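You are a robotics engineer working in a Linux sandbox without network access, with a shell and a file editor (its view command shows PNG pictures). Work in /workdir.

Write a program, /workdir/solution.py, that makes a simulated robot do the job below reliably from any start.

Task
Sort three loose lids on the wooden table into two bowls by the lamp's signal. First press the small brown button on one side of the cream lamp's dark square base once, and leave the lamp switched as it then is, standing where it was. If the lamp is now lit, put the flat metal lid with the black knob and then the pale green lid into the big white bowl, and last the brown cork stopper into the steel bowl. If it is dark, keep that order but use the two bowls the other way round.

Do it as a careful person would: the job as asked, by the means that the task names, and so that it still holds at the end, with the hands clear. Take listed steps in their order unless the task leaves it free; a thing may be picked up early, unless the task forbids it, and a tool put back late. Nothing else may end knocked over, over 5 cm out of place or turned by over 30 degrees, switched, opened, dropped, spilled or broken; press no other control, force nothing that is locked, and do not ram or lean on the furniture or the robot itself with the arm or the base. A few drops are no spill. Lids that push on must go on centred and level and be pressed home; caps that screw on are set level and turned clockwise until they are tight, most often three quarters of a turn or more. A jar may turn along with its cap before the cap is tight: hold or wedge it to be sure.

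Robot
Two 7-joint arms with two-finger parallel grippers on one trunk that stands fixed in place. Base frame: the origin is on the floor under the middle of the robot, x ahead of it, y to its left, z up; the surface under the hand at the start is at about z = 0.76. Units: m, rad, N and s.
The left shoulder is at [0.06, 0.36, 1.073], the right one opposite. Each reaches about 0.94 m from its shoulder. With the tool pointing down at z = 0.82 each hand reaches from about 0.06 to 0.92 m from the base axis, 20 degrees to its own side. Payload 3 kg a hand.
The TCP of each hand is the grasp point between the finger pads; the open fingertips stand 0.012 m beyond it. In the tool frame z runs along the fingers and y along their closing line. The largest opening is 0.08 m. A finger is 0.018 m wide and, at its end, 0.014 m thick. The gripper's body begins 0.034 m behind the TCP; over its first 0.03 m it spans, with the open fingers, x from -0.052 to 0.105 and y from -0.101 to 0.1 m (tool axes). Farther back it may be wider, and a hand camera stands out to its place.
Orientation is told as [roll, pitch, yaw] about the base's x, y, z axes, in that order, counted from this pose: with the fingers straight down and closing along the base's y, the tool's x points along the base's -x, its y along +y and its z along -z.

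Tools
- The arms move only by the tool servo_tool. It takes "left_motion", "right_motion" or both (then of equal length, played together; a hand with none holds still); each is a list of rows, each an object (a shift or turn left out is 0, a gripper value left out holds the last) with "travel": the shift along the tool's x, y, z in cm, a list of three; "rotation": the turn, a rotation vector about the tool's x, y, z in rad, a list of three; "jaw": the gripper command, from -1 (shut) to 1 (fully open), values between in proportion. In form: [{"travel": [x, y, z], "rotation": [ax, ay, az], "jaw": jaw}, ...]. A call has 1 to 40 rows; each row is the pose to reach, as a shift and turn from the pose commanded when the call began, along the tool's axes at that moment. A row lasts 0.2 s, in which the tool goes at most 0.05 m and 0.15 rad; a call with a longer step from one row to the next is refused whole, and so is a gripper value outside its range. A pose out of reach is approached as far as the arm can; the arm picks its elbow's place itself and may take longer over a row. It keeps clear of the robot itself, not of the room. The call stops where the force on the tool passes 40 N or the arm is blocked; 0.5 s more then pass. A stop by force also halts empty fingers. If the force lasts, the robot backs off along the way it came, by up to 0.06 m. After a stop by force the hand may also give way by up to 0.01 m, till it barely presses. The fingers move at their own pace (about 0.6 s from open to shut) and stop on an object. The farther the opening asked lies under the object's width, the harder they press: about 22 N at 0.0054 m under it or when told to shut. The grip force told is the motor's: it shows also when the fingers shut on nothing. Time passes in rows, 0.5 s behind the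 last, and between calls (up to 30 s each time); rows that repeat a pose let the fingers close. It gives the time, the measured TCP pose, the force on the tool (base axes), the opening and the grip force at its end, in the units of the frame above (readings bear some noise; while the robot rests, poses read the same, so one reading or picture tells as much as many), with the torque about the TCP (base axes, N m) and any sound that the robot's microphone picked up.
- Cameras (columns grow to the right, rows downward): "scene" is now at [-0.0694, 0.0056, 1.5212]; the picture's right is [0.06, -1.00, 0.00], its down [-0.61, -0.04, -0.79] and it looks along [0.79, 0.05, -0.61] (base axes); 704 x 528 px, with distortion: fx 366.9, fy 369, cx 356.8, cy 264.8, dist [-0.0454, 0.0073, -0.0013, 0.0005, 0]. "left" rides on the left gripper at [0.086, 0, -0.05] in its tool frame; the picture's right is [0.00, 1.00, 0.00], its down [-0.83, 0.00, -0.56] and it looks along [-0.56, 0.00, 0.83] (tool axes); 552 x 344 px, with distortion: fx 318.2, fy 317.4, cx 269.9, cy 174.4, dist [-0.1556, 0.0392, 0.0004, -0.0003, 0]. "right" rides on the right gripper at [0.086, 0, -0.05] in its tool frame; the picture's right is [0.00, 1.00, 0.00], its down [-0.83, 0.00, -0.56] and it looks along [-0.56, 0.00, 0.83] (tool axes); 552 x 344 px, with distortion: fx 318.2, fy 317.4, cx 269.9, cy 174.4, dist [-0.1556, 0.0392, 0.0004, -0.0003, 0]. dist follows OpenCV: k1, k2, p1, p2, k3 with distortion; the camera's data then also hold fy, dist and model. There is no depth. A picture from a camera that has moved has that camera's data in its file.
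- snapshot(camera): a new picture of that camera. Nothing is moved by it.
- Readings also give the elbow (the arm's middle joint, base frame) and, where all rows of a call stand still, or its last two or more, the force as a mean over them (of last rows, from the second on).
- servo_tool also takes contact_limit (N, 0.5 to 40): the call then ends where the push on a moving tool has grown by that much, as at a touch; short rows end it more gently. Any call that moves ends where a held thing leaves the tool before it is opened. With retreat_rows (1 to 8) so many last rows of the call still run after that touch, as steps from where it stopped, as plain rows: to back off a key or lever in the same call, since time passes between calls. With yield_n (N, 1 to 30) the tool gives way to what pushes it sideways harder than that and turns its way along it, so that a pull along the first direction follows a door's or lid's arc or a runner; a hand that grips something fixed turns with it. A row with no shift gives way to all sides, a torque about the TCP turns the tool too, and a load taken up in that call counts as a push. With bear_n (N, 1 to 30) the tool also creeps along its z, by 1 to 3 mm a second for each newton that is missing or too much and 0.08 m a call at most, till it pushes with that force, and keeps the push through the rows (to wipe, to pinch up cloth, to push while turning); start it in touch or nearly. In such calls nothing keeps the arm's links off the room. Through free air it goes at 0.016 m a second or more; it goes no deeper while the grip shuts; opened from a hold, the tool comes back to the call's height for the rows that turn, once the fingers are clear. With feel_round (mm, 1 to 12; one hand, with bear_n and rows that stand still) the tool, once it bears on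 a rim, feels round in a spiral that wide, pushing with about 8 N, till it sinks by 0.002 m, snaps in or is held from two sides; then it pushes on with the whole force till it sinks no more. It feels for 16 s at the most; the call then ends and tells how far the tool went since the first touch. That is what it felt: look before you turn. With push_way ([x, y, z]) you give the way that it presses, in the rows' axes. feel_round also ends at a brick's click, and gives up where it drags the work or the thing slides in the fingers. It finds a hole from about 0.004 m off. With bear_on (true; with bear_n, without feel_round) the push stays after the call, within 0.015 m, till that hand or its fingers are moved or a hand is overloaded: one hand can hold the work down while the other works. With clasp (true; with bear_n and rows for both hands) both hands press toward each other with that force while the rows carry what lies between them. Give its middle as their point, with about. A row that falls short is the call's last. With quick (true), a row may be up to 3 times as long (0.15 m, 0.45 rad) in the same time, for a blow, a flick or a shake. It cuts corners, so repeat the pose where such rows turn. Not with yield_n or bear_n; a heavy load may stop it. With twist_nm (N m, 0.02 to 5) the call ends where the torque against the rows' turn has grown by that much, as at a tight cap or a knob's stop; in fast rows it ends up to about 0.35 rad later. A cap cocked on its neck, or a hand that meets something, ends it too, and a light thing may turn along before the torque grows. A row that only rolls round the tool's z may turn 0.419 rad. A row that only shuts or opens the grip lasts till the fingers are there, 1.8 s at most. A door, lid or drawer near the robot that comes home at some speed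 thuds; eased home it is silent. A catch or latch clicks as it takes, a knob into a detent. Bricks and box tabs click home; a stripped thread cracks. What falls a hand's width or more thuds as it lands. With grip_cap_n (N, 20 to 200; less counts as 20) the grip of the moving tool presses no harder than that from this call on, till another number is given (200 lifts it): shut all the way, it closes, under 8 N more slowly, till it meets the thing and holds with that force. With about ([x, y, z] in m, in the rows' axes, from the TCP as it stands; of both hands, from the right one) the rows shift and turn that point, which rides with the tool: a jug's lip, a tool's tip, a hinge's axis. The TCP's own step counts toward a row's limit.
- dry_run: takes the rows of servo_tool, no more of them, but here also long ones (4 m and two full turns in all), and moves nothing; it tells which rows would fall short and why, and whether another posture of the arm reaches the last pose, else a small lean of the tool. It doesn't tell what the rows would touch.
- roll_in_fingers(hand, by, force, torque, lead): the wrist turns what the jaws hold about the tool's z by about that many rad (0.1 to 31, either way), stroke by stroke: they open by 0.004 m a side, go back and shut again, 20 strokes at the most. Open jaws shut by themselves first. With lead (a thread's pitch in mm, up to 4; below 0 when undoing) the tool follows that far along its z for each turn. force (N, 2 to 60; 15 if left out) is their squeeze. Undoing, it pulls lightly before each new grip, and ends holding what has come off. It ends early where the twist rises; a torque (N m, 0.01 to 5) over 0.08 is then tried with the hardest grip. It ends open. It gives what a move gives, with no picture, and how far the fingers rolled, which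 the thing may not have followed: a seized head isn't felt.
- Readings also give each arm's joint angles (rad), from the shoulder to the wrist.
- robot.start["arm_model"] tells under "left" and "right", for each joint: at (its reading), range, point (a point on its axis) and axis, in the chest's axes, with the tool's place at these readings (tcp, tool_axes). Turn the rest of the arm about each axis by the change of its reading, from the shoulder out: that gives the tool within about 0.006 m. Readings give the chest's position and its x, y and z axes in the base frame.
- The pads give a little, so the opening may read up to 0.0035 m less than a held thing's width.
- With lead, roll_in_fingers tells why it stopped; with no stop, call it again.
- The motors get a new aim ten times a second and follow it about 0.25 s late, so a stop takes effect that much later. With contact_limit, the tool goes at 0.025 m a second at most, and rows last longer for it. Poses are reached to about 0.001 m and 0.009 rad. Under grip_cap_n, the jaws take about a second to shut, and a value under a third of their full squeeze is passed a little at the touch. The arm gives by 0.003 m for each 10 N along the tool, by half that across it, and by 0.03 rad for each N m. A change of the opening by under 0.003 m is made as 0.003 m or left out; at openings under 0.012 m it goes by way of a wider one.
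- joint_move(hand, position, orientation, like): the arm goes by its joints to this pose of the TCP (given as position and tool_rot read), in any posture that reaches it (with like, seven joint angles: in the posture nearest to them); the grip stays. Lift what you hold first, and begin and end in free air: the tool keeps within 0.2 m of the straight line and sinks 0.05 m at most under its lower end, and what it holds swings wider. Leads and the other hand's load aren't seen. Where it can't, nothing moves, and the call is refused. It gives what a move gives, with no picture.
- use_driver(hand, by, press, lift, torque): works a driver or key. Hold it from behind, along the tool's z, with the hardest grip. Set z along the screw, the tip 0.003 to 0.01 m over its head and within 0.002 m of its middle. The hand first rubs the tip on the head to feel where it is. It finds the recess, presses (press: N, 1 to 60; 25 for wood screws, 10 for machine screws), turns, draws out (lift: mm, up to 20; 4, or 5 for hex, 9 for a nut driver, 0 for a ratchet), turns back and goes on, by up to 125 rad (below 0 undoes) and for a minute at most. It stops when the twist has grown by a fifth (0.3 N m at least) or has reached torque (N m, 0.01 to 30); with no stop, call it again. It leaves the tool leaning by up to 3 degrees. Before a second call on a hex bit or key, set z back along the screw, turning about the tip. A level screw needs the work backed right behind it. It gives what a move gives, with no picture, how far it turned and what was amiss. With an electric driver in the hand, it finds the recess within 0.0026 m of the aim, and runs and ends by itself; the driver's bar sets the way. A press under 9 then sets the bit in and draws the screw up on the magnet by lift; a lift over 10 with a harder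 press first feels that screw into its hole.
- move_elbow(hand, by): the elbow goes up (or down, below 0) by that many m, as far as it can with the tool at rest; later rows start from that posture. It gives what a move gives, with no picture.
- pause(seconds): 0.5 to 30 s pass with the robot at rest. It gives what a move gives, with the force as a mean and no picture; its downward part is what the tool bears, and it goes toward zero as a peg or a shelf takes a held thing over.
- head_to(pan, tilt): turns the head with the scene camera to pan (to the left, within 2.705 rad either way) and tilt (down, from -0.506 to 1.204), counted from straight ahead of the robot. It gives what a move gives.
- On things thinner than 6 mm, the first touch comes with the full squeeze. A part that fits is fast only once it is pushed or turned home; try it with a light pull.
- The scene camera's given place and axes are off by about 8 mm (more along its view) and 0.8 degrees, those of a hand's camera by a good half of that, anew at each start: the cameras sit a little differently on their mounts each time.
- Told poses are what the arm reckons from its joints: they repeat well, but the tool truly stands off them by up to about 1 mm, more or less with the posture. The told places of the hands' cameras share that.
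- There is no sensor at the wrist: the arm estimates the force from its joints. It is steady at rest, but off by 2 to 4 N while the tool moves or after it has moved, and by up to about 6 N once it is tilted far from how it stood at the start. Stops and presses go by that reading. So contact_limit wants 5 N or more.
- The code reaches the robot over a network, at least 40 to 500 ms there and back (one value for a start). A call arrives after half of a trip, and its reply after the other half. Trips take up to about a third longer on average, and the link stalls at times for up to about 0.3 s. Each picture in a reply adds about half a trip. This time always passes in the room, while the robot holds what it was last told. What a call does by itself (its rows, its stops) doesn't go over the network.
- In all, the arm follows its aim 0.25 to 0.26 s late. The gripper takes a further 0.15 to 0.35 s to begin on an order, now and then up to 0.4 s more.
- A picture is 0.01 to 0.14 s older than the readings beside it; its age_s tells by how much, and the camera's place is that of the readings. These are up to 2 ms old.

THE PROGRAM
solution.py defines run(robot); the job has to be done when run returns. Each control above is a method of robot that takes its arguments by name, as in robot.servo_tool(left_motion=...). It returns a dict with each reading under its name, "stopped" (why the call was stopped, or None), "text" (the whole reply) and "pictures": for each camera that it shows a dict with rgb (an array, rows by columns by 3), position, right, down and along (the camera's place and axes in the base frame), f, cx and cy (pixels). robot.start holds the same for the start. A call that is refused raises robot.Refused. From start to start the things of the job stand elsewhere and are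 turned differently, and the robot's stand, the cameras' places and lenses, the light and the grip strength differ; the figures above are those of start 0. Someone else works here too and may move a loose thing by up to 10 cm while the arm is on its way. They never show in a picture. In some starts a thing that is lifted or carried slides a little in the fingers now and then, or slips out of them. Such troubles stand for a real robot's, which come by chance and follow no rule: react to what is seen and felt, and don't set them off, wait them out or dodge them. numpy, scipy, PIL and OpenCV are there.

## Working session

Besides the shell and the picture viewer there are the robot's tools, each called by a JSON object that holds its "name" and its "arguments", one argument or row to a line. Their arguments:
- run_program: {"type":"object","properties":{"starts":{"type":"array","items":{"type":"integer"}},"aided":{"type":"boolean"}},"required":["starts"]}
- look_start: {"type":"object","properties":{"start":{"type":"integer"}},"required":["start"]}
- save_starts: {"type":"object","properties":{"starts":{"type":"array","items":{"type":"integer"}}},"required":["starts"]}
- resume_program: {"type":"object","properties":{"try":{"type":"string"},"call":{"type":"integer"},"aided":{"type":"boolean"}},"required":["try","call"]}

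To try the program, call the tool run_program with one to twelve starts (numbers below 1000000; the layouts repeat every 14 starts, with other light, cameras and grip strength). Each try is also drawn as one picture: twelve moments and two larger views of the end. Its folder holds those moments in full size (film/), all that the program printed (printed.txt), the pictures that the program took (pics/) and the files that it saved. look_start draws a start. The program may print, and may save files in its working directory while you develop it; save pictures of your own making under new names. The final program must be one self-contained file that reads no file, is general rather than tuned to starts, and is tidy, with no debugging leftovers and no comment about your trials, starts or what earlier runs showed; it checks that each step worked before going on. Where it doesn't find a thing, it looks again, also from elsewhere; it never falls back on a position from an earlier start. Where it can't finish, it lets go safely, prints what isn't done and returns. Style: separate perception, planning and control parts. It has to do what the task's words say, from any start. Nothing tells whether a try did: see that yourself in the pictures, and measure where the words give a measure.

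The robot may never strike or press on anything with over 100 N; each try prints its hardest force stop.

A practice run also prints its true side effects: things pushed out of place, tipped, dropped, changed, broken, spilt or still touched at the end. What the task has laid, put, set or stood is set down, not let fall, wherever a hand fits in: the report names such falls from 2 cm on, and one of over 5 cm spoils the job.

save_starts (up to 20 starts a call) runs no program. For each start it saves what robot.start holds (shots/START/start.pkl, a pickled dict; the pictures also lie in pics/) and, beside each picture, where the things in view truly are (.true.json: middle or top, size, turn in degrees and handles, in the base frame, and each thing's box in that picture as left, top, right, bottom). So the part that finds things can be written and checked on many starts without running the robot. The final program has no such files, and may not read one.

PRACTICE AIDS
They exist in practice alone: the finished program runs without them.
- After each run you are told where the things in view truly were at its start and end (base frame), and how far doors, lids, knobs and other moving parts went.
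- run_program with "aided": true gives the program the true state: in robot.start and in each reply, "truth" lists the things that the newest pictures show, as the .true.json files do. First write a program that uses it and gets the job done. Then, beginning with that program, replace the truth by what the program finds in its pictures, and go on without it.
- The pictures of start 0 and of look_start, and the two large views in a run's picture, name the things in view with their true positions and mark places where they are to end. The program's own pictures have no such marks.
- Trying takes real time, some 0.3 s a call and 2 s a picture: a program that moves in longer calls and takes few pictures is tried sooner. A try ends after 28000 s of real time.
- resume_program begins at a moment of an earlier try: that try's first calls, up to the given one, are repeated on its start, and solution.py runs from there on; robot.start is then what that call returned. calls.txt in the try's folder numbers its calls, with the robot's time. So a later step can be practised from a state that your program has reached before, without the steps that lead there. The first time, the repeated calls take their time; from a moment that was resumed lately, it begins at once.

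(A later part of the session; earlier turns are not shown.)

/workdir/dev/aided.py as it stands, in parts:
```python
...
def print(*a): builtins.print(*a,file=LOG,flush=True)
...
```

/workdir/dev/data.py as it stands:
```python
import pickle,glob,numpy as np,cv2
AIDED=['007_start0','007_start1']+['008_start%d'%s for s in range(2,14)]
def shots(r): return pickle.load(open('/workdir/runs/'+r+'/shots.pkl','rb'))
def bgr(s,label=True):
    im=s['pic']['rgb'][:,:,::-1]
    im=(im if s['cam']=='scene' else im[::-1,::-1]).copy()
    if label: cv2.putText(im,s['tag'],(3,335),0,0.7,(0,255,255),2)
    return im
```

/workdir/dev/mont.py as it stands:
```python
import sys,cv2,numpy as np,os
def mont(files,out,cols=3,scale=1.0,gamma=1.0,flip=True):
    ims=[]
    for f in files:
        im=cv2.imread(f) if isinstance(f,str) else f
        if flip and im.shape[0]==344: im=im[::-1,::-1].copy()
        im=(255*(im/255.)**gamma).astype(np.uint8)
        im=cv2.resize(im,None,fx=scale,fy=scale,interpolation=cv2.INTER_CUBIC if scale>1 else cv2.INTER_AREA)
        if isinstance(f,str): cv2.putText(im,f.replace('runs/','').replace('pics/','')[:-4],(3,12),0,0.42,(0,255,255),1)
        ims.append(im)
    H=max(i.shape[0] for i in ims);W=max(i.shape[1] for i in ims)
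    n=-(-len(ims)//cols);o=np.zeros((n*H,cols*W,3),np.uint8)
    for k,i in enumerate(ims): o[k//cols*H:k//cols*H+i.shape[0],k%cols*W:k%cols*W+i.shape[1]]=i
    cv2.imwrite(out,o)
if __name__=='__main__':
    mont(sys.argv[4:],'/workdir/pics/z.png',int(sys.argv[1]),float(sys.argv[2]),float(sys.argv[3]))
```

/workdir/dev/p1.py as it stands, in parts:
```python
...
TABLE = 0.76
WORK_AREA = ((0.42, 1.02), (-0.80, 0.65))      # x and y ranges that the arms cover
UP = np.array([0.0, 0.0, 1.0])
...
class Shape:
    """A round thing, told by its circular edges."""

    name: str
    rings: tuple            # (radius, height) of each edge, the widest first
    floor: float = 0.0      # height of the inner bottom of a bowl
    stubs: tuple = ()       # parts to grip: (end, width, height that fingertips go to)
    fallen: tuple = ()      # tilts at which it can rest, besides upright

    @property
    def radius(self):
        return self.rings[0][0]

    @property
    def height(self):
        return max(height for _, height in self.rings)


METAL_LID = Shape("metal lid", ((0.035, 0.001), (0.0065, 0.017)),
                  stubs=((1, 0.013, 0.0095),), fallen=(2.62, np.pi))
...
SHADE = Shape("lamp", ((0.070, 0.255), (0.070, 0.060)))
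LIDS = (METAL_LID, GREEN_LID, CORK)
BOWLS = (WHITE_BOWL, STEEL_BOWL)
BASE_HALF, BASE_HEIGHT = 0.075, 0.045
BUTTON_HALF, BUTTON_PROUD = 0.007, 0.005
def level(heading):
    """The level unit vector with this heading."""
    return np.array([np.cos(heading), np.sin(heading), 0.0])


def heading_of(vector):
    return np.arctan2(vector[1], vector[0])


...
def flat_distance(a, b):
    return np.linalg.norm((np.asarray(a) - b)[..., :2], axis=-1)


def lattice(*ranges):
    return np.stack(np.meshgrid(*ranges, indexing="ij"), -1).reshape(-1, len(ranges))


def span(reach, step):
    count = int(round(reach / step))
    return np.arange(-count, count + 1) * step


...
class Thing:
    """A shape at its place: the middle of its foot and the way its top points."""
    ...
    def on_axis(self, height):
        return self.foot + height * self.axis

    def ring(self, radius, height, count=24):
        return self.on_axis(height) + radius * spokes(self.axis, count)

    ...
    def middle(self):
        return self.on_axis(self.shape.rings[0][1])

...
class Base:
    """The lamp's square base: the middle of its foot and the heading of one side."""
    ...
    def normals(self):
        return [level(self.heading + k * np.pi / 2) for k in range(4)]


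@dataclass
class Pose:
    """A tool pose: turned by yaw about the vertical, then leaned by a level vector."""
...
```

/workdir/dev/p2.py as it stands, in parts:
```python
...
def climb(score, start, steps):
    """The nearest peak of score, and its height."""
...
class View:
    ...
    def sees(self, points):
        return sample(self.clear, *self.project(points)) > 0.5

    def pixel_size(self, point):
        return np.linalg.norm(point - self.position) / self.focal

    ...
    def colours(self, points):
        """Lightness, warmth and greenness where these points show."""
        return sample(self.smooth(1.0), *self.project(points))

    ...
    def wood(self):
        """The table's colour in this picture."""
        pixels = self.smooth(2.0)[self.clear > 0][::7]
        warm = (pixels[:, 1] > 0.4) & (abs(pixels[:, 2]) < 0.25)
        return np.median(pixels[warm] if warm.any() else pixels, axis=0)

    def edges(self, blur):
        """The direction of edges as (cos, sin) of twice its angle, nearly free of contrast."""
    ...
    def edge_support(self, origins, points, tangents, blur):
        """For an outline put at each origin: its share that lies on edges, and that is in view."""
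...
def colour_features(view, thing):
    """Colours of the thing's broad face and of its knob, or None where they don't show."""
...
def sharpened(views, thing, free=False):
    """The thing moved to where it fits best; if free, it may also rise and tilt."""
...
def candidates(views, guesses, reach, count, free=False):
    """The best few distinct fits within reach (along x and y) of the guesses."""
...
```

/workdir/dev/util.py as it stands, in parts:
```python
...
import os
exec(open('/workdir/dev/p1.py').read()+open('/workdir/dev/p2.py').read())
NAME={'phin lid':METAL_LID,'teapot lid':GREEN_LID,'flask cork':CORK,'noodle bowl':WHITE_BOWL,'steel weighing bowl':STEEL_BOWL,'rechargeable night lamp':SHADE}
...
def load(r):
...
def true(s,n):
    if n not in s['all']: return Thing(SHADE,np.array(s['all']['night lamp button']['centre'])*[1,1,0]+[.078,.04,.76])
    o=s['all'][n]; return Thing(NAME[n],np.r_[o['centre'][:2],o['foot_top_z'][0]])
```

View /workdir/pics/z.png

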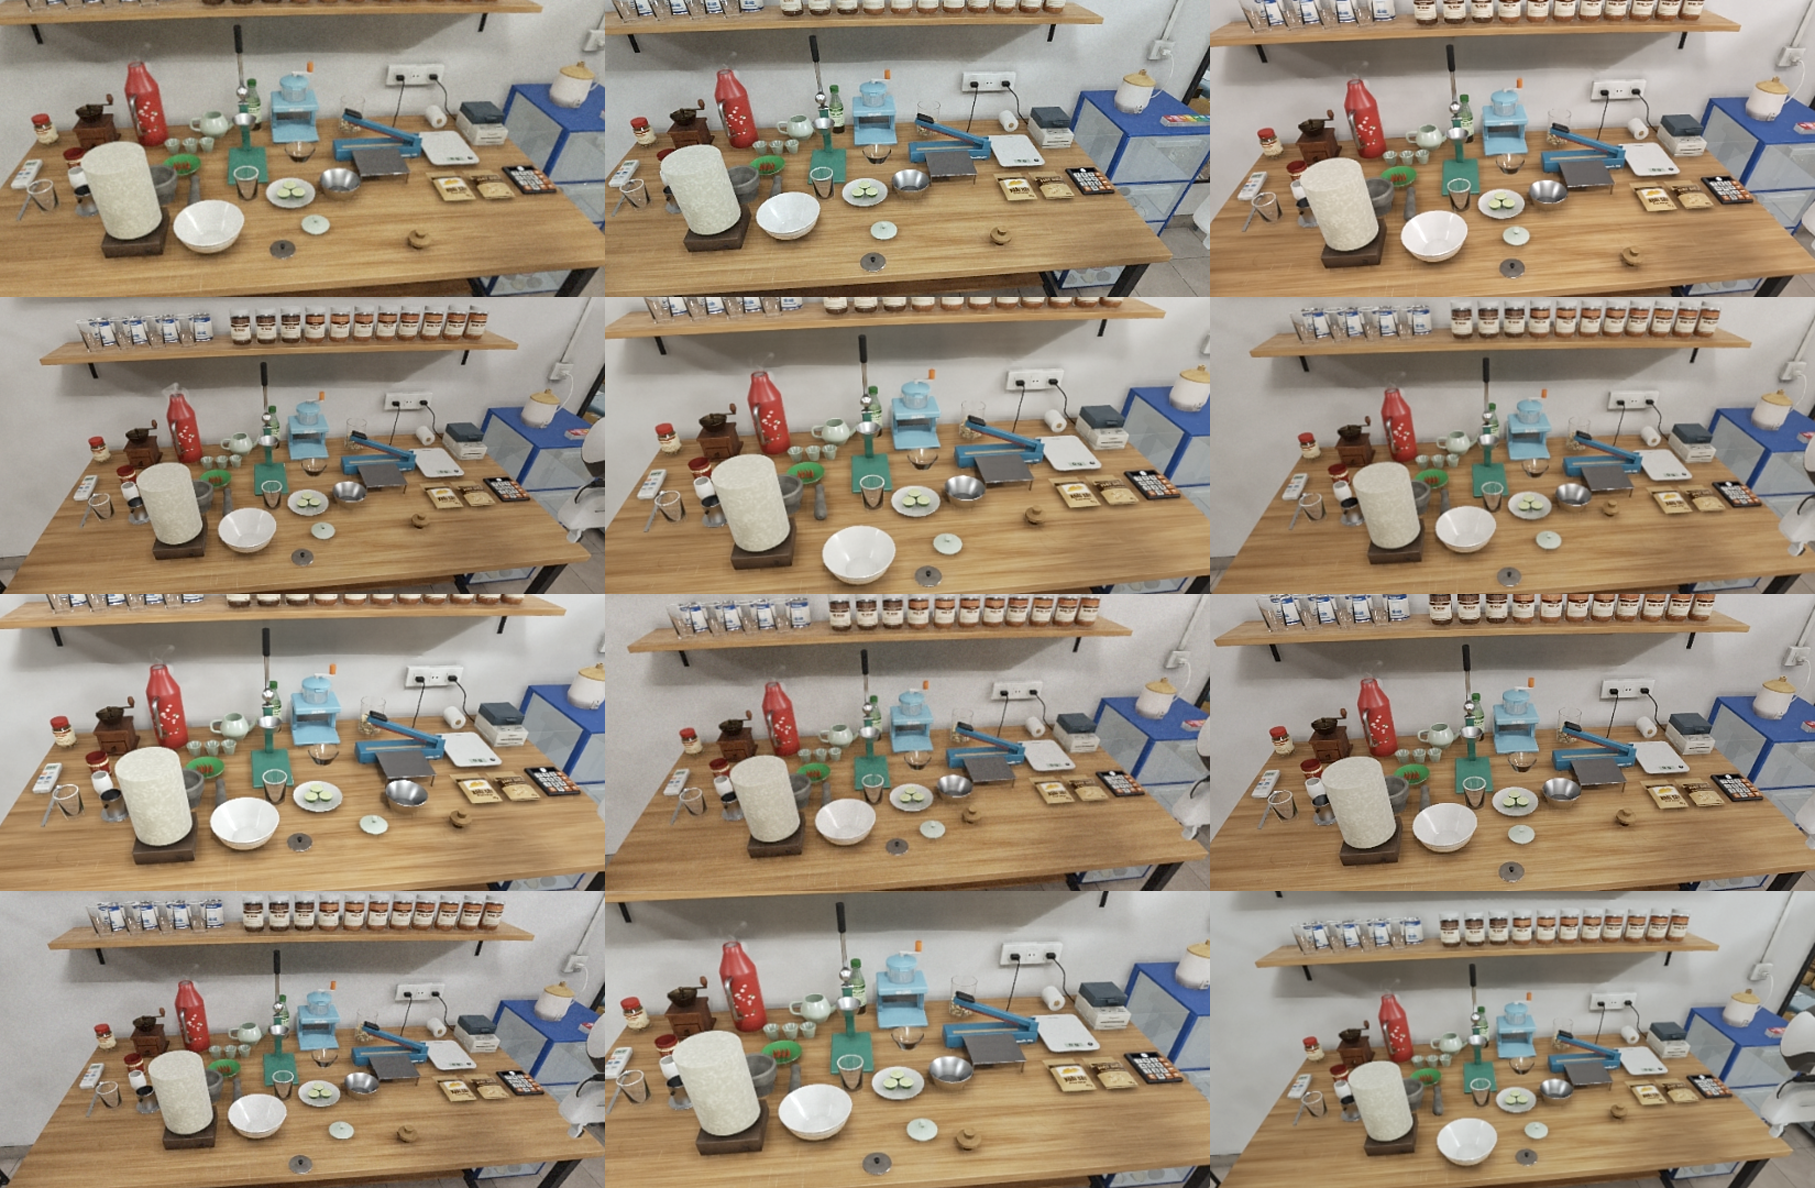

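View /workdir/pics/z2.png

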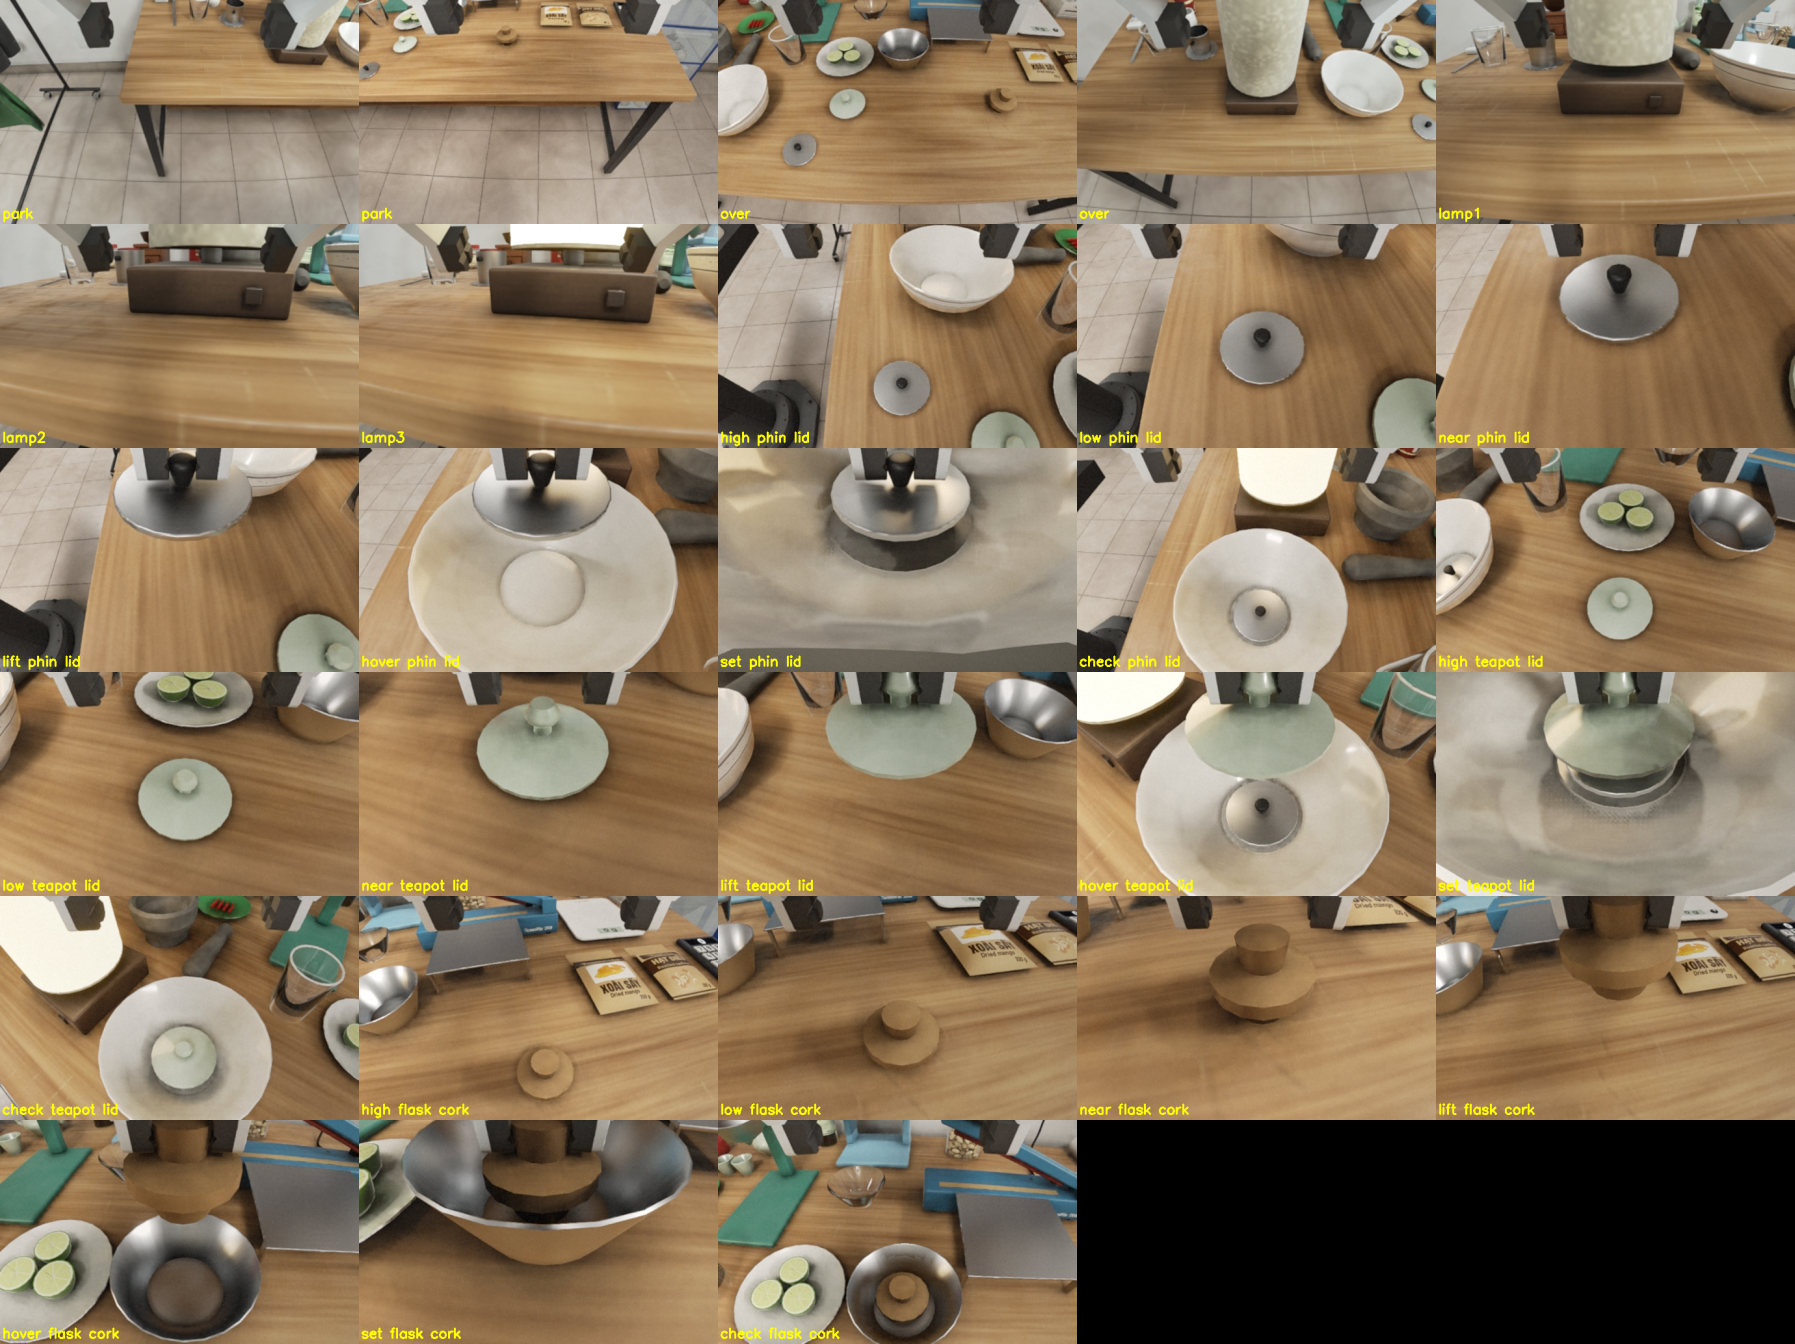

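```bash
cd /workdir/dev && python3 - <<'E'
s=open('p1.py').read()
a=s.index('METAL_LID = '); b=s.index('LIDS = (')
s=s[:a]+'''METAL_LID = Shape("metal lid", ((0.0348, 0.0018), (0.0065, 0.0145)), 0.018,
                  stubs=((1, 0.013, 0.0095),), fallen=(2.62, np.pi))
GREEN_LID = Shape("green lid", ((0.039, 0.007), (0.009, 0.027)), 0.035,
                  stubs=((1, 0.017, 0.0195),), fallen=(2.42, np.pi))
CORK = Shape("cork stopper",
             ((0.0295, 0.028), (0.014, 0.048), (0.030, 0.0205), (0.012, 0.032), (0.018, 0.0)), 0.050,
             stubs=((1, 0.026, 0.036), (-1, 0.039, 0.017)), fallen=(1.03, 1.57, 2.26, np.pi))
WHITE_BOWL = Shape("white bowl", ((0.090, 0.0675), (0.0395, 0.0055)), 0.071, floor=0.004)
STEEL_BOWL = Shape("steel bowl", ((0.061, 0.049), (0.037, 0.001)), 0.051, floor=0.004)
SHADE = Shape("lamp", ((0.0715, 0.255), (0.0715, 0.0605)), 0.255)
'''+s[b:]
s=s.replace('''the widest first
''','''the widest first
    height: float
''').replace('''
    @property
    def height(self):
        return max(height for _, height in self.rings)
''','')
open('p1.py','w').write(s)
E
cat > t3.py <<'E'
from util import *
import time,sys
np.set_printoptions(precision=2,suppress=True,linewidth=200)
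def tiles(shape):
    (x0,x1),(y0,y1)=WORK_AREA
    return [Thing(shape,f) for f in lattice(np.arange(x0+.1,x1,.2),np.arange(y0+.1,y1+.05,.2),[TABLE])]
out=[]
for r in AIDED:
    S,C,st=load(r)
    ss=[s for s in S if s['tag']=='over']; V=[s['view']() for s in ss]
    sc=[s['view']() for s in S if s['tag']=='survey']
    for n,sh in NAME.items():
      for kind,W in (('hand',V),('scene',sc)):
        if sh is SHADE and kind=='hand': continue
        t=time.time(); cs=candidates(W,tiles(sh),0.1,8); t=time.time()-t
        th=true(ss[-1],n)
        for c in cs:
            f=[x for x in (colour_features(v,c) for v in W) if x is not None]
            if not f: continue
            face=np.vstack([x[0] for x in f]); knob=np.vstack([x[1] for x in f])
            near=min(ss[-1]['all'].values(),key=lambda o:flat_distance(o['centre'],c.foot))
            out.append((r,n,kind,flat_distance(c.foot,th.foot),c.score,np.median(face,0),np.percentile(face,85,0)-np.percentile(face,15,0),np.median(knob,0),near['name'],flat_distance(near['centre'],c.foot),t))
pickle.dump(out,open('/tmp/t3.pkl','wb'))
for n in NAME:
  for kind in('hand','scene'):
    tol=0.012 if kind=='hand' else 0.05
    T=[o for o in out if o[1]==n and o[2]==kind and o[3]<tol]; F=[o for o in out if o[1]==n and o[2]==kind and o[3]>=tol]
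    T=[max([o for o in T if o[0]==r],key=lambda o:o[4]) for r in AIDED if any(o[0]==r for o in T)]
    if not T: continue
    print('==',n,kind,len(T),'err',np.array([o[3]*1e3 for o in T]).round(0),'score',np.sort([o[4] for o in T])[[0,1,-1]],'t',round(T[0][-1],2))
    print('   face',np.min([o[5] for o in T],0),np.max([o[5] for o in T],0),'spread',np.min([o[6] for o in T],0),np.max([o[6] for o in T],0),'knob',np.min([o[7] for o in T],0),np.max([o[7] for o in T],0))
    seen=set()
    for o in sorted(F,key=lambda o:-o[4]):
        if o[8] in seen or len(seen)>3 or (kind=='scene' and 'lamp' not in n): continue
        seen.add(o[8]); print('   F',o[8],round(o[9],3),round(o[4],2),o[5],o[6],o[7])
E
python3 t3.py
```

```text
== phin lid hand 14 err [1. 4. 5. 4. 1. 3. 2. 3. 3. 2. 5. 1. 3. 4.] score [0.74 0.86 1.19] t 0.37
   face [-0.   -0.02 -0.  ] [0.18 0.19 0.03] spread [0.05 0.04 0.  ] [0.48 0.26 0.03] knob [-1.16 -0.06 -0.02] [-0.64  0.18  0.03]
   F rechargeable night lamp 0.32 1.01 [-1.57 -0.02  0.01] [0.58 0.12 0.02] [-1.33  0.02  0.01]
   F teapot lid 0.005 0.67 [0.44 0.14 0.05] [0.28 0.1  0.03] [0.26 0.15 0.08]
   F flask cork 0.018 0.6 [-0.05  1.05  0.09] [0.34 0.18 0.02] [-0.02  1.01  0.09]
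   F steel weighing bowl 0.013 0.56 [-0.64  0.24  0.  ] [0.19 0.31 0.01] [-0.52  0.14  0.01]
== phin lid scene 14 err [ 4. 22.  6. 10.  6. 20. 23. 12. 16. 18. 39.  3. 10. 20.] score [1.   1.   1.07] t 0.22
   face [-0.33  0.23 -0.  ] [-0.03  0.41  0.03] spread [0.13 0.15 0.01] [0.22 0.25 0.02] knob [-1.09  0.14 -0.02] [-0.68  0.35  0.03]
== teapot lid hand 14 err [1. 5. 6. 4. 3. 3. 2. 2. 4. 4. 5. 1. 3. 4.] score [0.92 0.96 1.18] t 0.32
   face [ 0.37 -0.04  0.05] [0.5  0.15 0.08] spread [0.1  0.03 0.02] [0.26 0.09 0.04] knob [ 0.33 -0.04  0.05] [0.52 0.18 0.09]
   F phin lid 0.01 0.65 [0.07 0.17 0.02] [0.41 0.28 0.03] [-0.25  0.1   0.02]
   F steel weighing bowl 0.085 0.64 [ 0.13 -0.06  0.02] [0.61 0.07 0.01] [ 0.23 -0.07  0.02]
   F rechargeable night lamp 0.211 0.58 [-0.43  0.29  0.  ] [0.24 0.41 0.02] [-0.47  0.66  0.03]
   F stone pestle 0.12 0.57 [0.02 1.04 0.09] [0.17 0.19 0.01] [0.22 0.84 0.11]
== teapot lid scene 14 err [ 6. 25. 10. 13.  6. 19. 25. 15. 16. 22. 46.  1. 14. 17.] score [0.96 0.97 1.07] t 0.16
   face [ 0.54 -0.03  0.04] [0.62 0.12 0.07] spread [0.1  0.08 0.01] [0.16 0.18 0.03] knob [ 0.47 -0.02  0.04] [0.63 0.14 0.08]
== flask cork hand 14 err [2. 3. 4. 5. 4. 5. 2. 2. 5. 3. 3. 2. 2. 7.] score [0.71 0.73 0.92] t 0.67
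   face [-0.28  1.04  0.08] [0.02 1.18 0.11] spread [0.22 0.11 0.01] [0.53 0.25 0.02] knob [-0.27  1.02  0.08] [0.08 1.19 0.12]
   F phin lid 0.017 0.65 [ 0.08  0.18 -0.  ] [0.09 0.04 0.  ] [-0.63  0.2   0.  ]
   F rechargeable night lamp 0.271 0.6 [-1.45 -0.02  0.  ] [0.45 0.09 0.02] [-0.21  0.05  0.01]
   F flask cork 0.018 0.47 [-0.33  1.22  0.09] [0.78 0.37 0.02] [-0.57  1.34  0.09]
   F teapot lid 0.019 0.46 [0.46 0.04 0.07] [0.14 0.04 0.03] [0.35 0.1  0.09]
== flask cork scene 12 err [ 4. 19.  6. 14. 48. 29. 17. 19. 17. 43. 49. 13.] score [0.49 0.5  0.64] t 0.44
   face [-0.39  1.04  0.08] [0.11 1.28 0.12] spread [0.16 0.1  0.01] [0.56 0.37 0.02] knob [-0.44  1.    0.09] [0.22 1.4  0.13]
== noodle bowl hand 14 err [5. 2. 5. 2. 2. 3. 1. 4. 2. 3. 5. 1. 2. 3.] score [0.82 0.86 1.1 ] t 0.36
   face [ 0.58 -0.08 -0.  ] [0.68 0.14 0.02] spread [0.06 0.02 0.  ] [0.15 0.13 0.02] knob [ 0.59 -0.03 -0.  ] [0.69 0.14 0.02]
   F steel weighing bowl 0.138 0.49 [-0.31  0.05  0.01] [0.13 0.18 0.05] [-0.11  0.12  0.  ]
   F noodle bowl 0.174 0.42 [-0.43  0.9   0.08] [0.91 0.97 0.29] [-0.13  1.24  0.09]
   F lime half 0.109 0.42 [-0.17  0.68  0.1 ] [0.15 1.89 0.3 ] [0.22 0.34 0.03]
   F juice glass 0.013 0.42 [-0.07  0.85  0.05] [0.35 0.58 0.06] [-0.31  1.    0.07]
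== noodle bowl scene 14 err [ 8. 30. 12. 11.  8. 16. 21. 12. 13. 24. 47.  3. 14. 17.] score [0.87 1.   1.12] t 0.19
   face [ 0.64 -0.06 -0.  ] [0.72 0.09 0.02] spread [0.07 0.01 0.  ] [0.09 0.02 0.01] knob [ 0.63 -0.06 -0.  ] [0.69 0.09 0.03]
== steel weighing bowl hand 14 err [ 1.  7.  7.  6.  8.  8.  1.  3.  9.  5. 10.  3.  5.  7.] score [0.95 0.95 1.11] t 0.23
   face [-0.19 -0.09 -0.01] [0.25 0.14 0.03] spread [0.84 0.06 0.01] [1.02 0.19 0.02] knob [-0.58  0.03 -0.02] [-0.12  0.89  0.09]
   F noodle bowl 0.301 0.65 [-0.21  0.2   0.06] [1.5  2.33 0.74] [0.14 0.73 0.06]
   F stone pestle 0.113 0.65 [-0.08  0.56  0.09] [1.34 1.21 0.61] [-0.03  0.91  0.07]
   F juice glass 0.211 0.62 [-0.17  0.53  0.09] [1.54 1.63 0.65] [0.32 0.3  0.03]
   F flask cork 0.3 0.57 [0.17 0.68 0.08] [0.57 0.6  0.06] [-0.1   0.79  0.09]
== steel weighing bowl scene 13 err [ 7. 29. 15. 15.  4. 22. 29. 18. 21. 23.  3. 17. 21.] score [0.81 0.82 0.99] t 0.13
   face [ 0.28 -0.08 -0.01] [0.42 0.06 0.02] spread [0.62 0.04 0.01] [0.74 0.1  0.01] knob [-0.16  0.33  0.  ] [0.1  0.77 0.07]
== rechargeable night lamp scene 14 err [10. 32. 16. 11. 17. 16. 18.  6. 16. 25. 44. 10. 13. 16.] score [0.86 0.95 1.11] t 0.18
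   face [0.52 0.13 0.03] [0.57 0.24 0.06] spread [0.04 0.04 0.01] [0.08 0.06 0.01] knob [0.48 0.16 0.04] [0.53 0.28 0.07]
   F steel weighing bowl 0.149 0.47 [0.06 0.95 0.08] [0.35 0.65 0.05] [0.1  0.21 0.13]
   F rechargeable night lamp 0.155 0.45 [-0.34  0.44  0.09] [0.41 1.   0.45] [-0.54  1.17  0.06]
   F lime half 0.17 0.45 [ 0.21 -0.61  0.09] [0.87 0.63 0.08] [-0.28  0.99  0.05]
   F teapot lid 0.107 0.44 [0.06 0.98 0.09] [0.35 0.58 0.05] [0.16 0.33 0.17]
```

```bash
cd /workdir/dev && cat > t4.py <<'E'
from util import *
import time,sys
np.set_printoptions(precision=2,suppress=True,linewidth=200)
out={}
for r in AIDED:
    S,C,st=load(r)
    for s in S:
        if s['cam']=='scene' or ' ' not in s['tag']: continue
        k,n=s['tag'].split(' ',1); v=s['view']()
        todo=[n] if k in('high','low','near','check') else []
        if k in('hover','check'): todo.append('steel weighing bowl' if n=='flask cork' else 'noodle bowl')
        for m in todo:
            th=true(s,m); g=replace(th,foot=th.foot+[.004,-.005,0])
            if not v.sees(th.middle[None])[0]: continue
            c=max(candidates([v],[g],0.02,2,free=(k=='check' and m==n)),key=lambda c:c.score)
            f=colour_features(v,c)
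            if f is None: print('nocol',r,s['tag']); continue
            out.setdefault((m,k),[]).append(np.r_[(c.foot-th.foot)*1e3,c.score,np.median(f[0],0),np.median(f[1],0)[0]-np.median(f[0],0)[0],v.wood[1]])
for k in sorted(out):
    a=np.array(out[k]); print(k,len(a),'err',np.sort(np.linalg.norm(a[:,:2],axis=1))[[len(a)//2,-2,-1]],'\n    min',a.min(0)[2:],'max',a.max(0)[2:])
E
python3 t4.py
```

```text
('flask cork', 'check') 14 err [2.31 5.23 5.32] 
    min [-4.26  1.03 -0.37  1.    0.07  0.06  0.62] max [2.04 1.19 0.04 1.2  0.1  0.29 0.76]
('flask cork', 'high') 15 err [1.42 2.08 2.31] 
    min [ 0.    0.82 -0.43  1.03  0.08  0.02  0.62] max [0.   1.09 0.03 1.23 0.11 0.14 0.75]
('flask cork', 'low') 15 err [1.11 1.54 1.73] 
    min [ 0.    0.82 -0.37  1.04  0.08 -0.03  0.64] max [0.   1.08 0.03 1.25 0.11 0.12 0.78]
('flask cork', 'near') 15 err [ 0.87  1.97 15.84] 
    min [ 0.    0.57 -0.6   1.09  0.07 -0.32  0.65] max [ 0.    1.09 -0.13  1.21  0.11  0.16  0.78]
('noodle bowl', 'check') 28 err [1.26 2.45 2.68] 
    min [ 0.    1.03  0.45  0.04  0.   -1.54  0.54] max [0.   1.32 0.76 0.27 0.05 0.07 0.82]
('noodle bowl', 'hover') 28 err [1.17 2.14 2.21] 
    min [ 0.    0.92  0.18  0.06  0.   -1.84  0.56] max [0.   1.24 0.95 0.28 0.06 0.19 0.79]
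('phin lid', 'check') 14 err [ 1.29  5.79 16.27] 
    min [-5.44  0.89  0.13 -0.05 -0.   -1.4   0.54] max [38.81  1.25  0.55  0.28  0.02 -1.08  0.81]
('phin lid', 'high') 15 err [0.96 1.89 2.19] 
    min [ 0.    0.92  0.08 -0.09 -0.01 -1.37  0.54] max [ 0.    1.26  0.51  0.18  0.02 -1.19  0.77]
('phin lid', 'low') 15 err [0.7  1.41 1.43] 
    min [ 0.    0.81 -0.07 -0.06 -0.01 -1.39  0.53] max [ 0.    1.26  0.45  0.23  0.02 -1.16  0.8 ]
('phin lid', 'near') 14 err [ 0.71  1.21 14.21] 
    min [ 0.    0.07 -0.43  0.04 -0.01 -1.39  0.23] max [0.   1.26 0.35 0.67 0.07 0.02 0.81]
('steel weighing bowl', 'check') 14 err [2.16 2.85 2.85] 
    min [ 0.    1.04 -0.62  0.77  0.03 -0.31  0.62] max [ 0.    1.22 -0.24  1.17  0.1   0.58  0.76]
('steel weighing bowl', 'hover') 14 err [1.87 2.33 2.38] 
    min [ 0.    0.83 -0.63  0.01 -0.01 -0.01  0.62] max [ 0.    1.1  -0.29  1.1   0.07  0.57  0.78]
('teapot lid', 'check') 14 err [1.97 3.23 9.52] 
    min [-1.99  0.65  0.57  0.06  0.05 -0.07  0.62] max [0.7  1.28 0.74 0.26 0.11 0.07 0.82]
('teapot lid', 'high') 15 err [1.32 2.44 2.47] 
    min [ 0.    1.14  0.42 -0.04  0.04  0.    0.6 ] max [0.   1.28 0.56 0.16 0.1  0.07 0.77]
('teapot lid', 'low') 15 err [0.95 1.58 1.8 ] 
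    min [ 0.    1.14  0.44 -0.03  0.06 -0.06  0.62] max [0.   1.29 0.57 0.16 0.1  0.04 0.8 ]
('teapot lid', 'near') 15 err [0.91 1.51 1.67] 
    min [ 0.    0.67  0.31  0.    0.07 -4.96  0.64] max [0.   1.17 0.69 0.21 0.11 0.12 0.81]
```

```bash
cd /workdir/dev && python3 - <<'E'
from util import *
from mont import mont
ims=[]
for r in AIDED:
    S,C,st=load(r)
    for i,s in enumerate(S):
        if s['tag'].startswith('near'):
            v=s['view'](); th=true(s,s['tag'][5:]); c=sharpened([v],th)
            if c.score<0.8 or v.wood[1]<0.4:
                print(r,s['tag'],c.score,v.wood); ims+=[bgr(S[i-1]),bgr(s),bgr(S[i+1])]
mont(ims,'/workdir/pics/z.png',3,0.8,0.8,flip=False)
E
```

```text
008_start5 near phin lid 0.6512460538319179 [4.643283  0.6673802 0.0826226]
008_start5 near phin lid 0.0705950012980402 [5.080506   0.22899485 0.06094643]
008_start9 near teapot lid 0.668350671018873 [4.540726   0.6866749  0.07354014]
008_start10 near flask cork 0.16013964562468716 [4.6273727  0.68963814 0.08841776]
008_start11 near flask cork 0.7515318989753723 [4.66372    0.69807696 0.07687581]
```

View /workdir/pics/z.png

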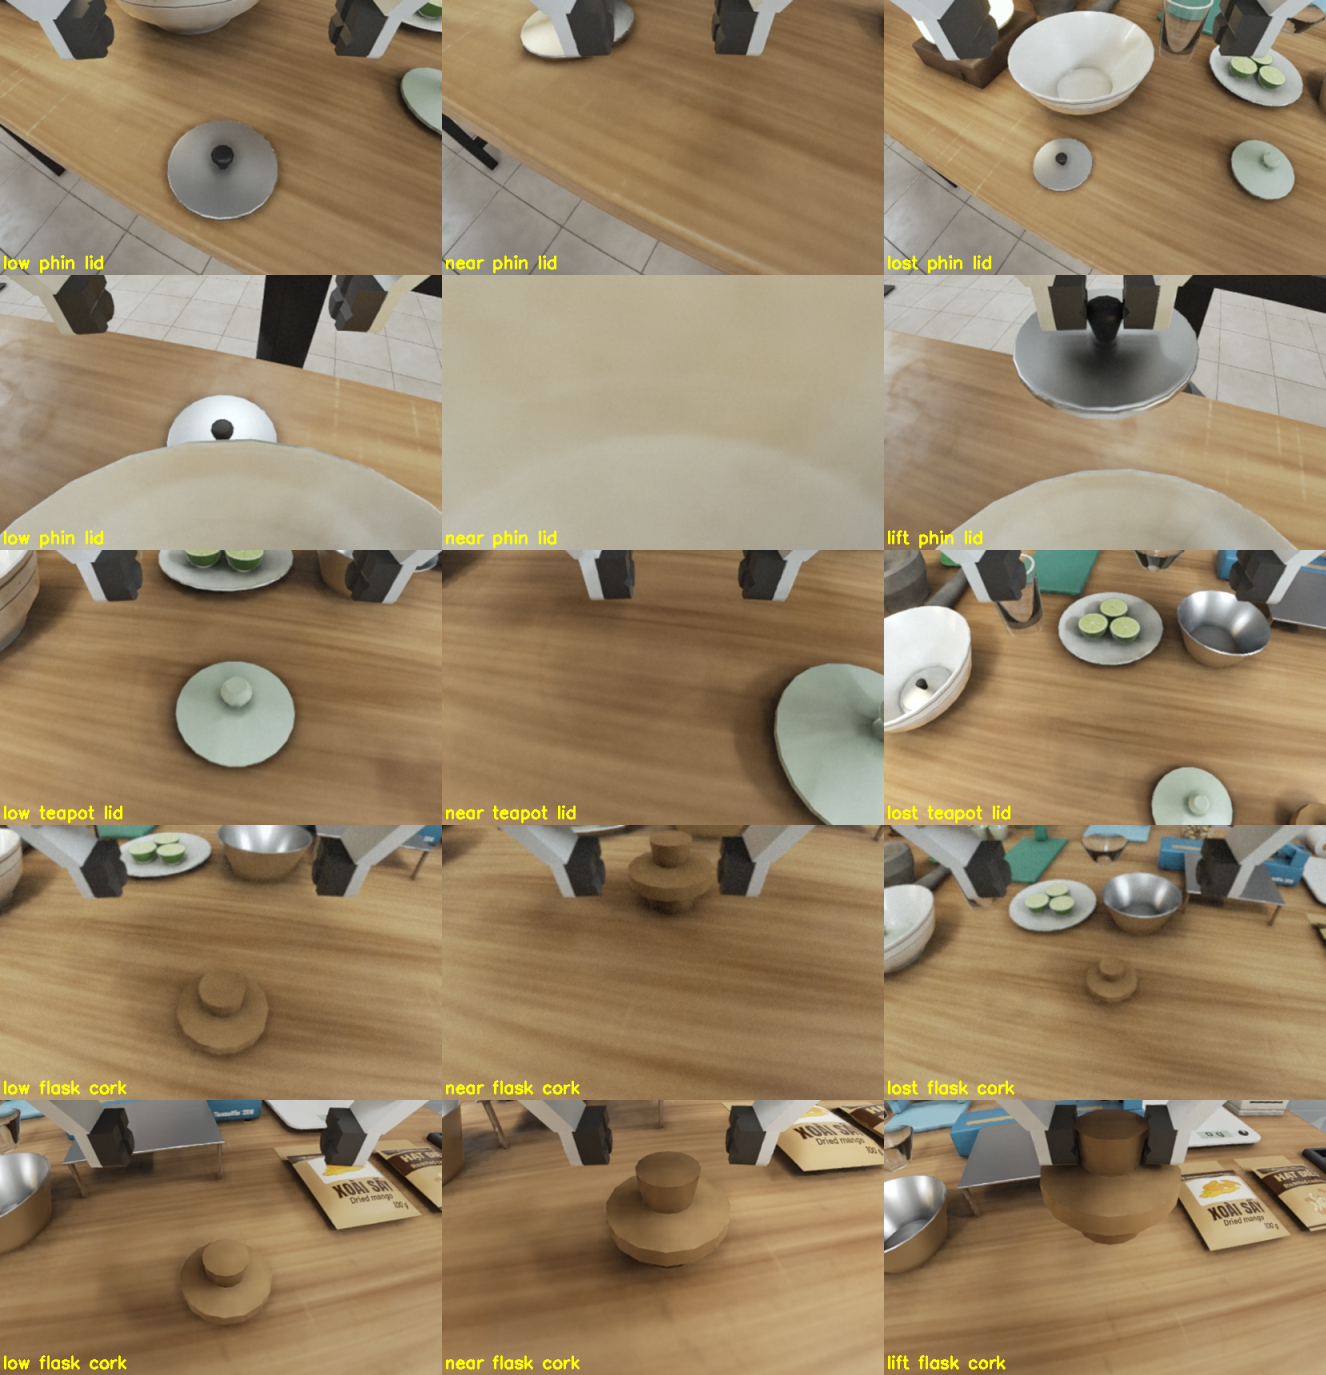

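```bash
cd /workdir/dev && cat > p2b.py <<'E'

# ---------------------------------------------------------------- the lamp

def frame_edges(middle, normal, half_width, half_height, counts):
    """Points and tangents along the sides of an upright rectangle."""
    along = np.cross(UP, normal)
    points, tangents = [], []
    for way, length, offset, count in ((along, half_width, UP * half_height, counts[0]),
                                       (UP, half_height, along * half_width, counts[1])):
        for side in (-1, 1):
            steps = np.linspace(-0.85, 0.85, count)[:, None]
            points.append(middle + side * offset + steps * length * way)
            tangents.append(np.tile(way, (count, 1)))
    return np.vstack(points), np.vstack(tangents)


def base_match(views, base, shifts, blur_size):
    """How well the base, moved by each shift, lies on the pictures' edges."""
    scores = []
    for view in views:
        eye = view.position - base.foot
        points, tangents = [], []
        for normal in base.normals:
            edge, ways = frame_edges(base.side_middle(normal) - base.foot, normal,
                                     BASE_HALF, BASE_HEIGHT / 2, (16, 8))
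            facing = eye @ normal > BASE_HALF
            shown = facing | ((edge[:, 2] > 0.99 * BASE_HEIGHT) & (edge[:, :2] @ eye[:2] > 0))
            points.append(edge[shown])
            tangents.append(ways[shown])
        scores.append(view.edge_support(base.foot + shifts, np.vstack(points), np.vstack(tangents),
                                        blur_size / view.pixel_size(base.foot))[0])
    return np.mean(scores, axis=0)


def find_base(views, around, reach):
    """The lamp's base within reach of a place, or None."""
    shifts = lattice(span(reach, 0.004), span(reach, 0.004), [0.0])
    headings = np.radians(np.arange(0, 90, 3))
    scores = np.array([base_match(views, Base(around, heading), shifts, 0.003)
                       for heading in headings])
    turn, shift = np.unravel_index(np.argmax(scores), scores.shape)
    best = np.append((around + shifts[shift])[:2], headings[turn])
    for blur_size in (0.002, 0.0005):
        best, score = climb(lambda x: base_match(views, Base(np.append(x[:2], TABLE), x[2]),
                                                 np.zeros((1, 3)), blur_size)[0],
                            best, (0.0015, 0.0015, 0.02))
    return Base(np.append(best[:2], TABLE), best[2]), score


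def find_button(views, base, normal):
    """The middle of the button's face on this side of the base, or None."""
    across = np.array([np.cross(UP, normal), UP])
    spots = lattice(span(BASE_HALF - 0.012, 0.0005), span(BASE_HEIGHT / 2 - 0.012, 0.0005))
    spots = base.side_middle(normal) + BUTTON_PROUD * normal + spots @ across
    points, tangents = frame_edges(np.zeros(3), normal, BUTTON_HALF, BUTTON_HALF, (7, 7))
    sides = np.mean([[view.edge_support(spots, points[k:k + 7], tangents[k:k + 7], 1.0)[0]
                      for k in range(0, 28, 7)] for view in views], axis=0)
    scores = (sides.mean(0) + sides.min(0)) / 2
    best = np.argmax(scores)
    return spots[best], scores[best], scores[np.linalg.norm(spots - spots[best], axis=1) > 0.006].max()


def glow(view, shade):
    """How much lighter the shade's wall shows than its top, which lets no light through."""
    front = heading_of(view.position - shade.foot)
    wall = np.array([shade.on_axis(height) + SHADE.radius * level(front + turn)
                     for height in (0.10, 0.15, 0.20) for turn in (-0.7, 0.0, 0.7)])
    top = shade.ring(0.035, SHADE.height)
    return np.median(view.colours(wall)[:, 0]) - np.median(view.colours(top)[:, 0]), np.median(view.colours(wall)[:, 0])-view.wood[0],np.median(view.colours(wall)[:, 0])
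E
python3 - <<'E'
s=open('/workdir/dev/p1.py').read()
s=s.replace('''for k in range(4)]
''','''for k in range(4)]

    def side_middle(self, normal):
        return self.foot + BASE_HALF * normal + BASE_HEIGHT / 2 * UP
''')
open('/workdir/dev/p1.py','w').write(s)
E
sed -i "s#open('/workdir/dev/p2.py').read())#open('/workdir/dev/p2.py').read()+open('/workdir/dev/p2b.py').read())#" util.py
cat > t5.py <<'E'
import util
from util import *
np.set_printoptions(precision=2,suppress=True,linewidth=200)
import sys,time
for k,v in zip(('BASE_HALF','BASE_HEIGHT','BUTTON_HALF','BUTTON_PROUD'),sys.argv[1:]): setattr(util,k,float(v))
R=[]
for r in AIDED:
    S,C,st=load(r)
    ss=[s for s in S if s['cam']=='left' and s['tag'] in('over','lamp1','lamp2')]; V=[s['view']() for s in ss]
    th=true(ss[-1],'rechargeable night lamp'); bt=np.array(ss[-1]['all']['night lamp button']['handles'][0])
    b1,s1=find_base(V[:1],th.foot+[.03,-.02,0],0.07); b,s3=find_base(V,b1.foot,0.012)
    n=min(b.normals,key=lambda n:n[0])
    p1,q1,z1=find_button(V[1:2],b,n); p,q,z=find_button(V[2:],b,n)
    g=[]
    for tag in('survey','lit'):
        v=[s for s in S if s['tag']==tag][0]['view'](); c=max(candidates([v],[th],0.06,2),key=lambda c:c.score); g+=[c.score,*glow(v,c)]
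    R.append(np.r_[(b1.foot-th.foot)[:2]*1e3,s1,(b.foot-th.foot)[:2]*1e3,np.degrees(heading_of(-n)),s3,(p1-bt)[1:]*1e3,q1,z1,(p-bt)*1e3,q,z,g])
R=np.array(R)
for f in(np.min,np.mean,np.max): a=f(R,0); print(a[:3],a[3:7],a[7:11],a[11:16],a[16:20],a[20:])
E
python3 t5.py; python3 t5.py .075 .043 .007 .005;python3 t5.py .075 .044 .0075 .004; python3 t5.py .0745 .044 .0065 .005
```

```text
[-5.06 -3.96  0.84] [-1.88 -4.81 -2.03  0.71] [-1.79 -1.5   0.44  0.16] [-1.79 -1.15 -1.5   0.83  0.22] [ 0.86 -0.08  0.5   5.13] [0.8  0.19 0.74 5.46]
[-0.6  -0.99  0.94] [ 1.02 -1.31 -0.35  0.74] [-1.03 -0.68  0.65  0.23] [ 0.8  -0.35 -0.79  0.92  0.26] [ 1.01 -0.06  0.52  5.21] [1.02 0.28 0.82 5.54]
[4.75 1.2  1.07] [4.8  2.1  0.22 0.79] [0.05 0.   0.96 0.32] [ 4.95  0.55 -0.5   1.05  0.36] [ 1.11 -0.05  0.55  5.33] [1.12 0.31 0.88 5.57]
[-3.71 -3.22  0.96] [-1.62 -4.27 -1.5   0.68] [-1.61 -1.5   0.42  0.17] [-1.87 -1.53 -1.    0.78  0.16] [ 0.86 -0.08  0.5   5.13] [0.8  0.19 0.74 5.46]
[-1.29 -1.16  0.99] [ 0.59 -1.96 -0.6   0.78] [-0.9  -0.39  0.65  0.23] [ 0.2  -0.18 -0.75  0.9   0.26] [ 1.01 -0.06  0.52  5.21] [1.02 0.28 0.82 5.54]
[1.98 0.81 1.03] [5.41 1.57 0.3  0.85] [0.07 1.5  0.97 0.28] [ 5.62  0.59 -0.    1.05  0.35] [ 1.11 -0.05  0.55  5.33] [1.12 0.31 0.88 5.57]
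[-4.31 -3.27  0.9 ] [-1.15 -4.33 -1.53  0.71] [-3.1  -5.    0.47  0.16] [-0.09 -1.57 -4.    0.5   0.19] [ 0.86 -0.08  0.5   5.13] [0.8  0.19 0.74 5.46]
[-1.65 -1.04  0.94] [ 1.41 -1.38 -0.41  0.77] [-1.28 -1.75  0.59  0.24] [ 2.14 -0.35 -1.54  0.61  0.26] [ 1.01 -0.06  0.52  5.21] [1.02 0.28 0.82 5.54]
[5.23 1.09 1.04] [4.8  1.69 0.18 0.87] [-0.19 -0.5   0.88  0.33] [ 5.6   2.3  -0.5   0.79  0.32] [ 1.11 -0.05  0.55  5.33] [1.12 0.31 0.88 5.57]
[-4.87 -3.47  0.94] [-1.63 -3.67 -0.82  0.73] [-2.11 -1.    0.39  0.13] [-1.5  -1.61 -1.    0.64  0.19] [ 0.86 -0.08  0.5   5.13] [0.8  0.19 0.74 5.46]
[-2.16 -1.21  0.98] [ 0.89 -1.25 -0.39  0.8 ] [-1.32 -0.64  0.6   0.2 ] [ 1.13 -0.64 -0.71  0.79  0.23] [ 1.01 -0.06  0.52  5.21] [1.02 0.28 0.82 5.54]
[4.62 0.78 1.05] [4.23 1.37 0.14 0.91] [-0.4   0.    0.86  0.27] [ 4.59  0.6  -0.5   0.93  0.29] [ 1.11 -0.05  0.55  5.33] [1.12 0.31 0.88 5.57]
```

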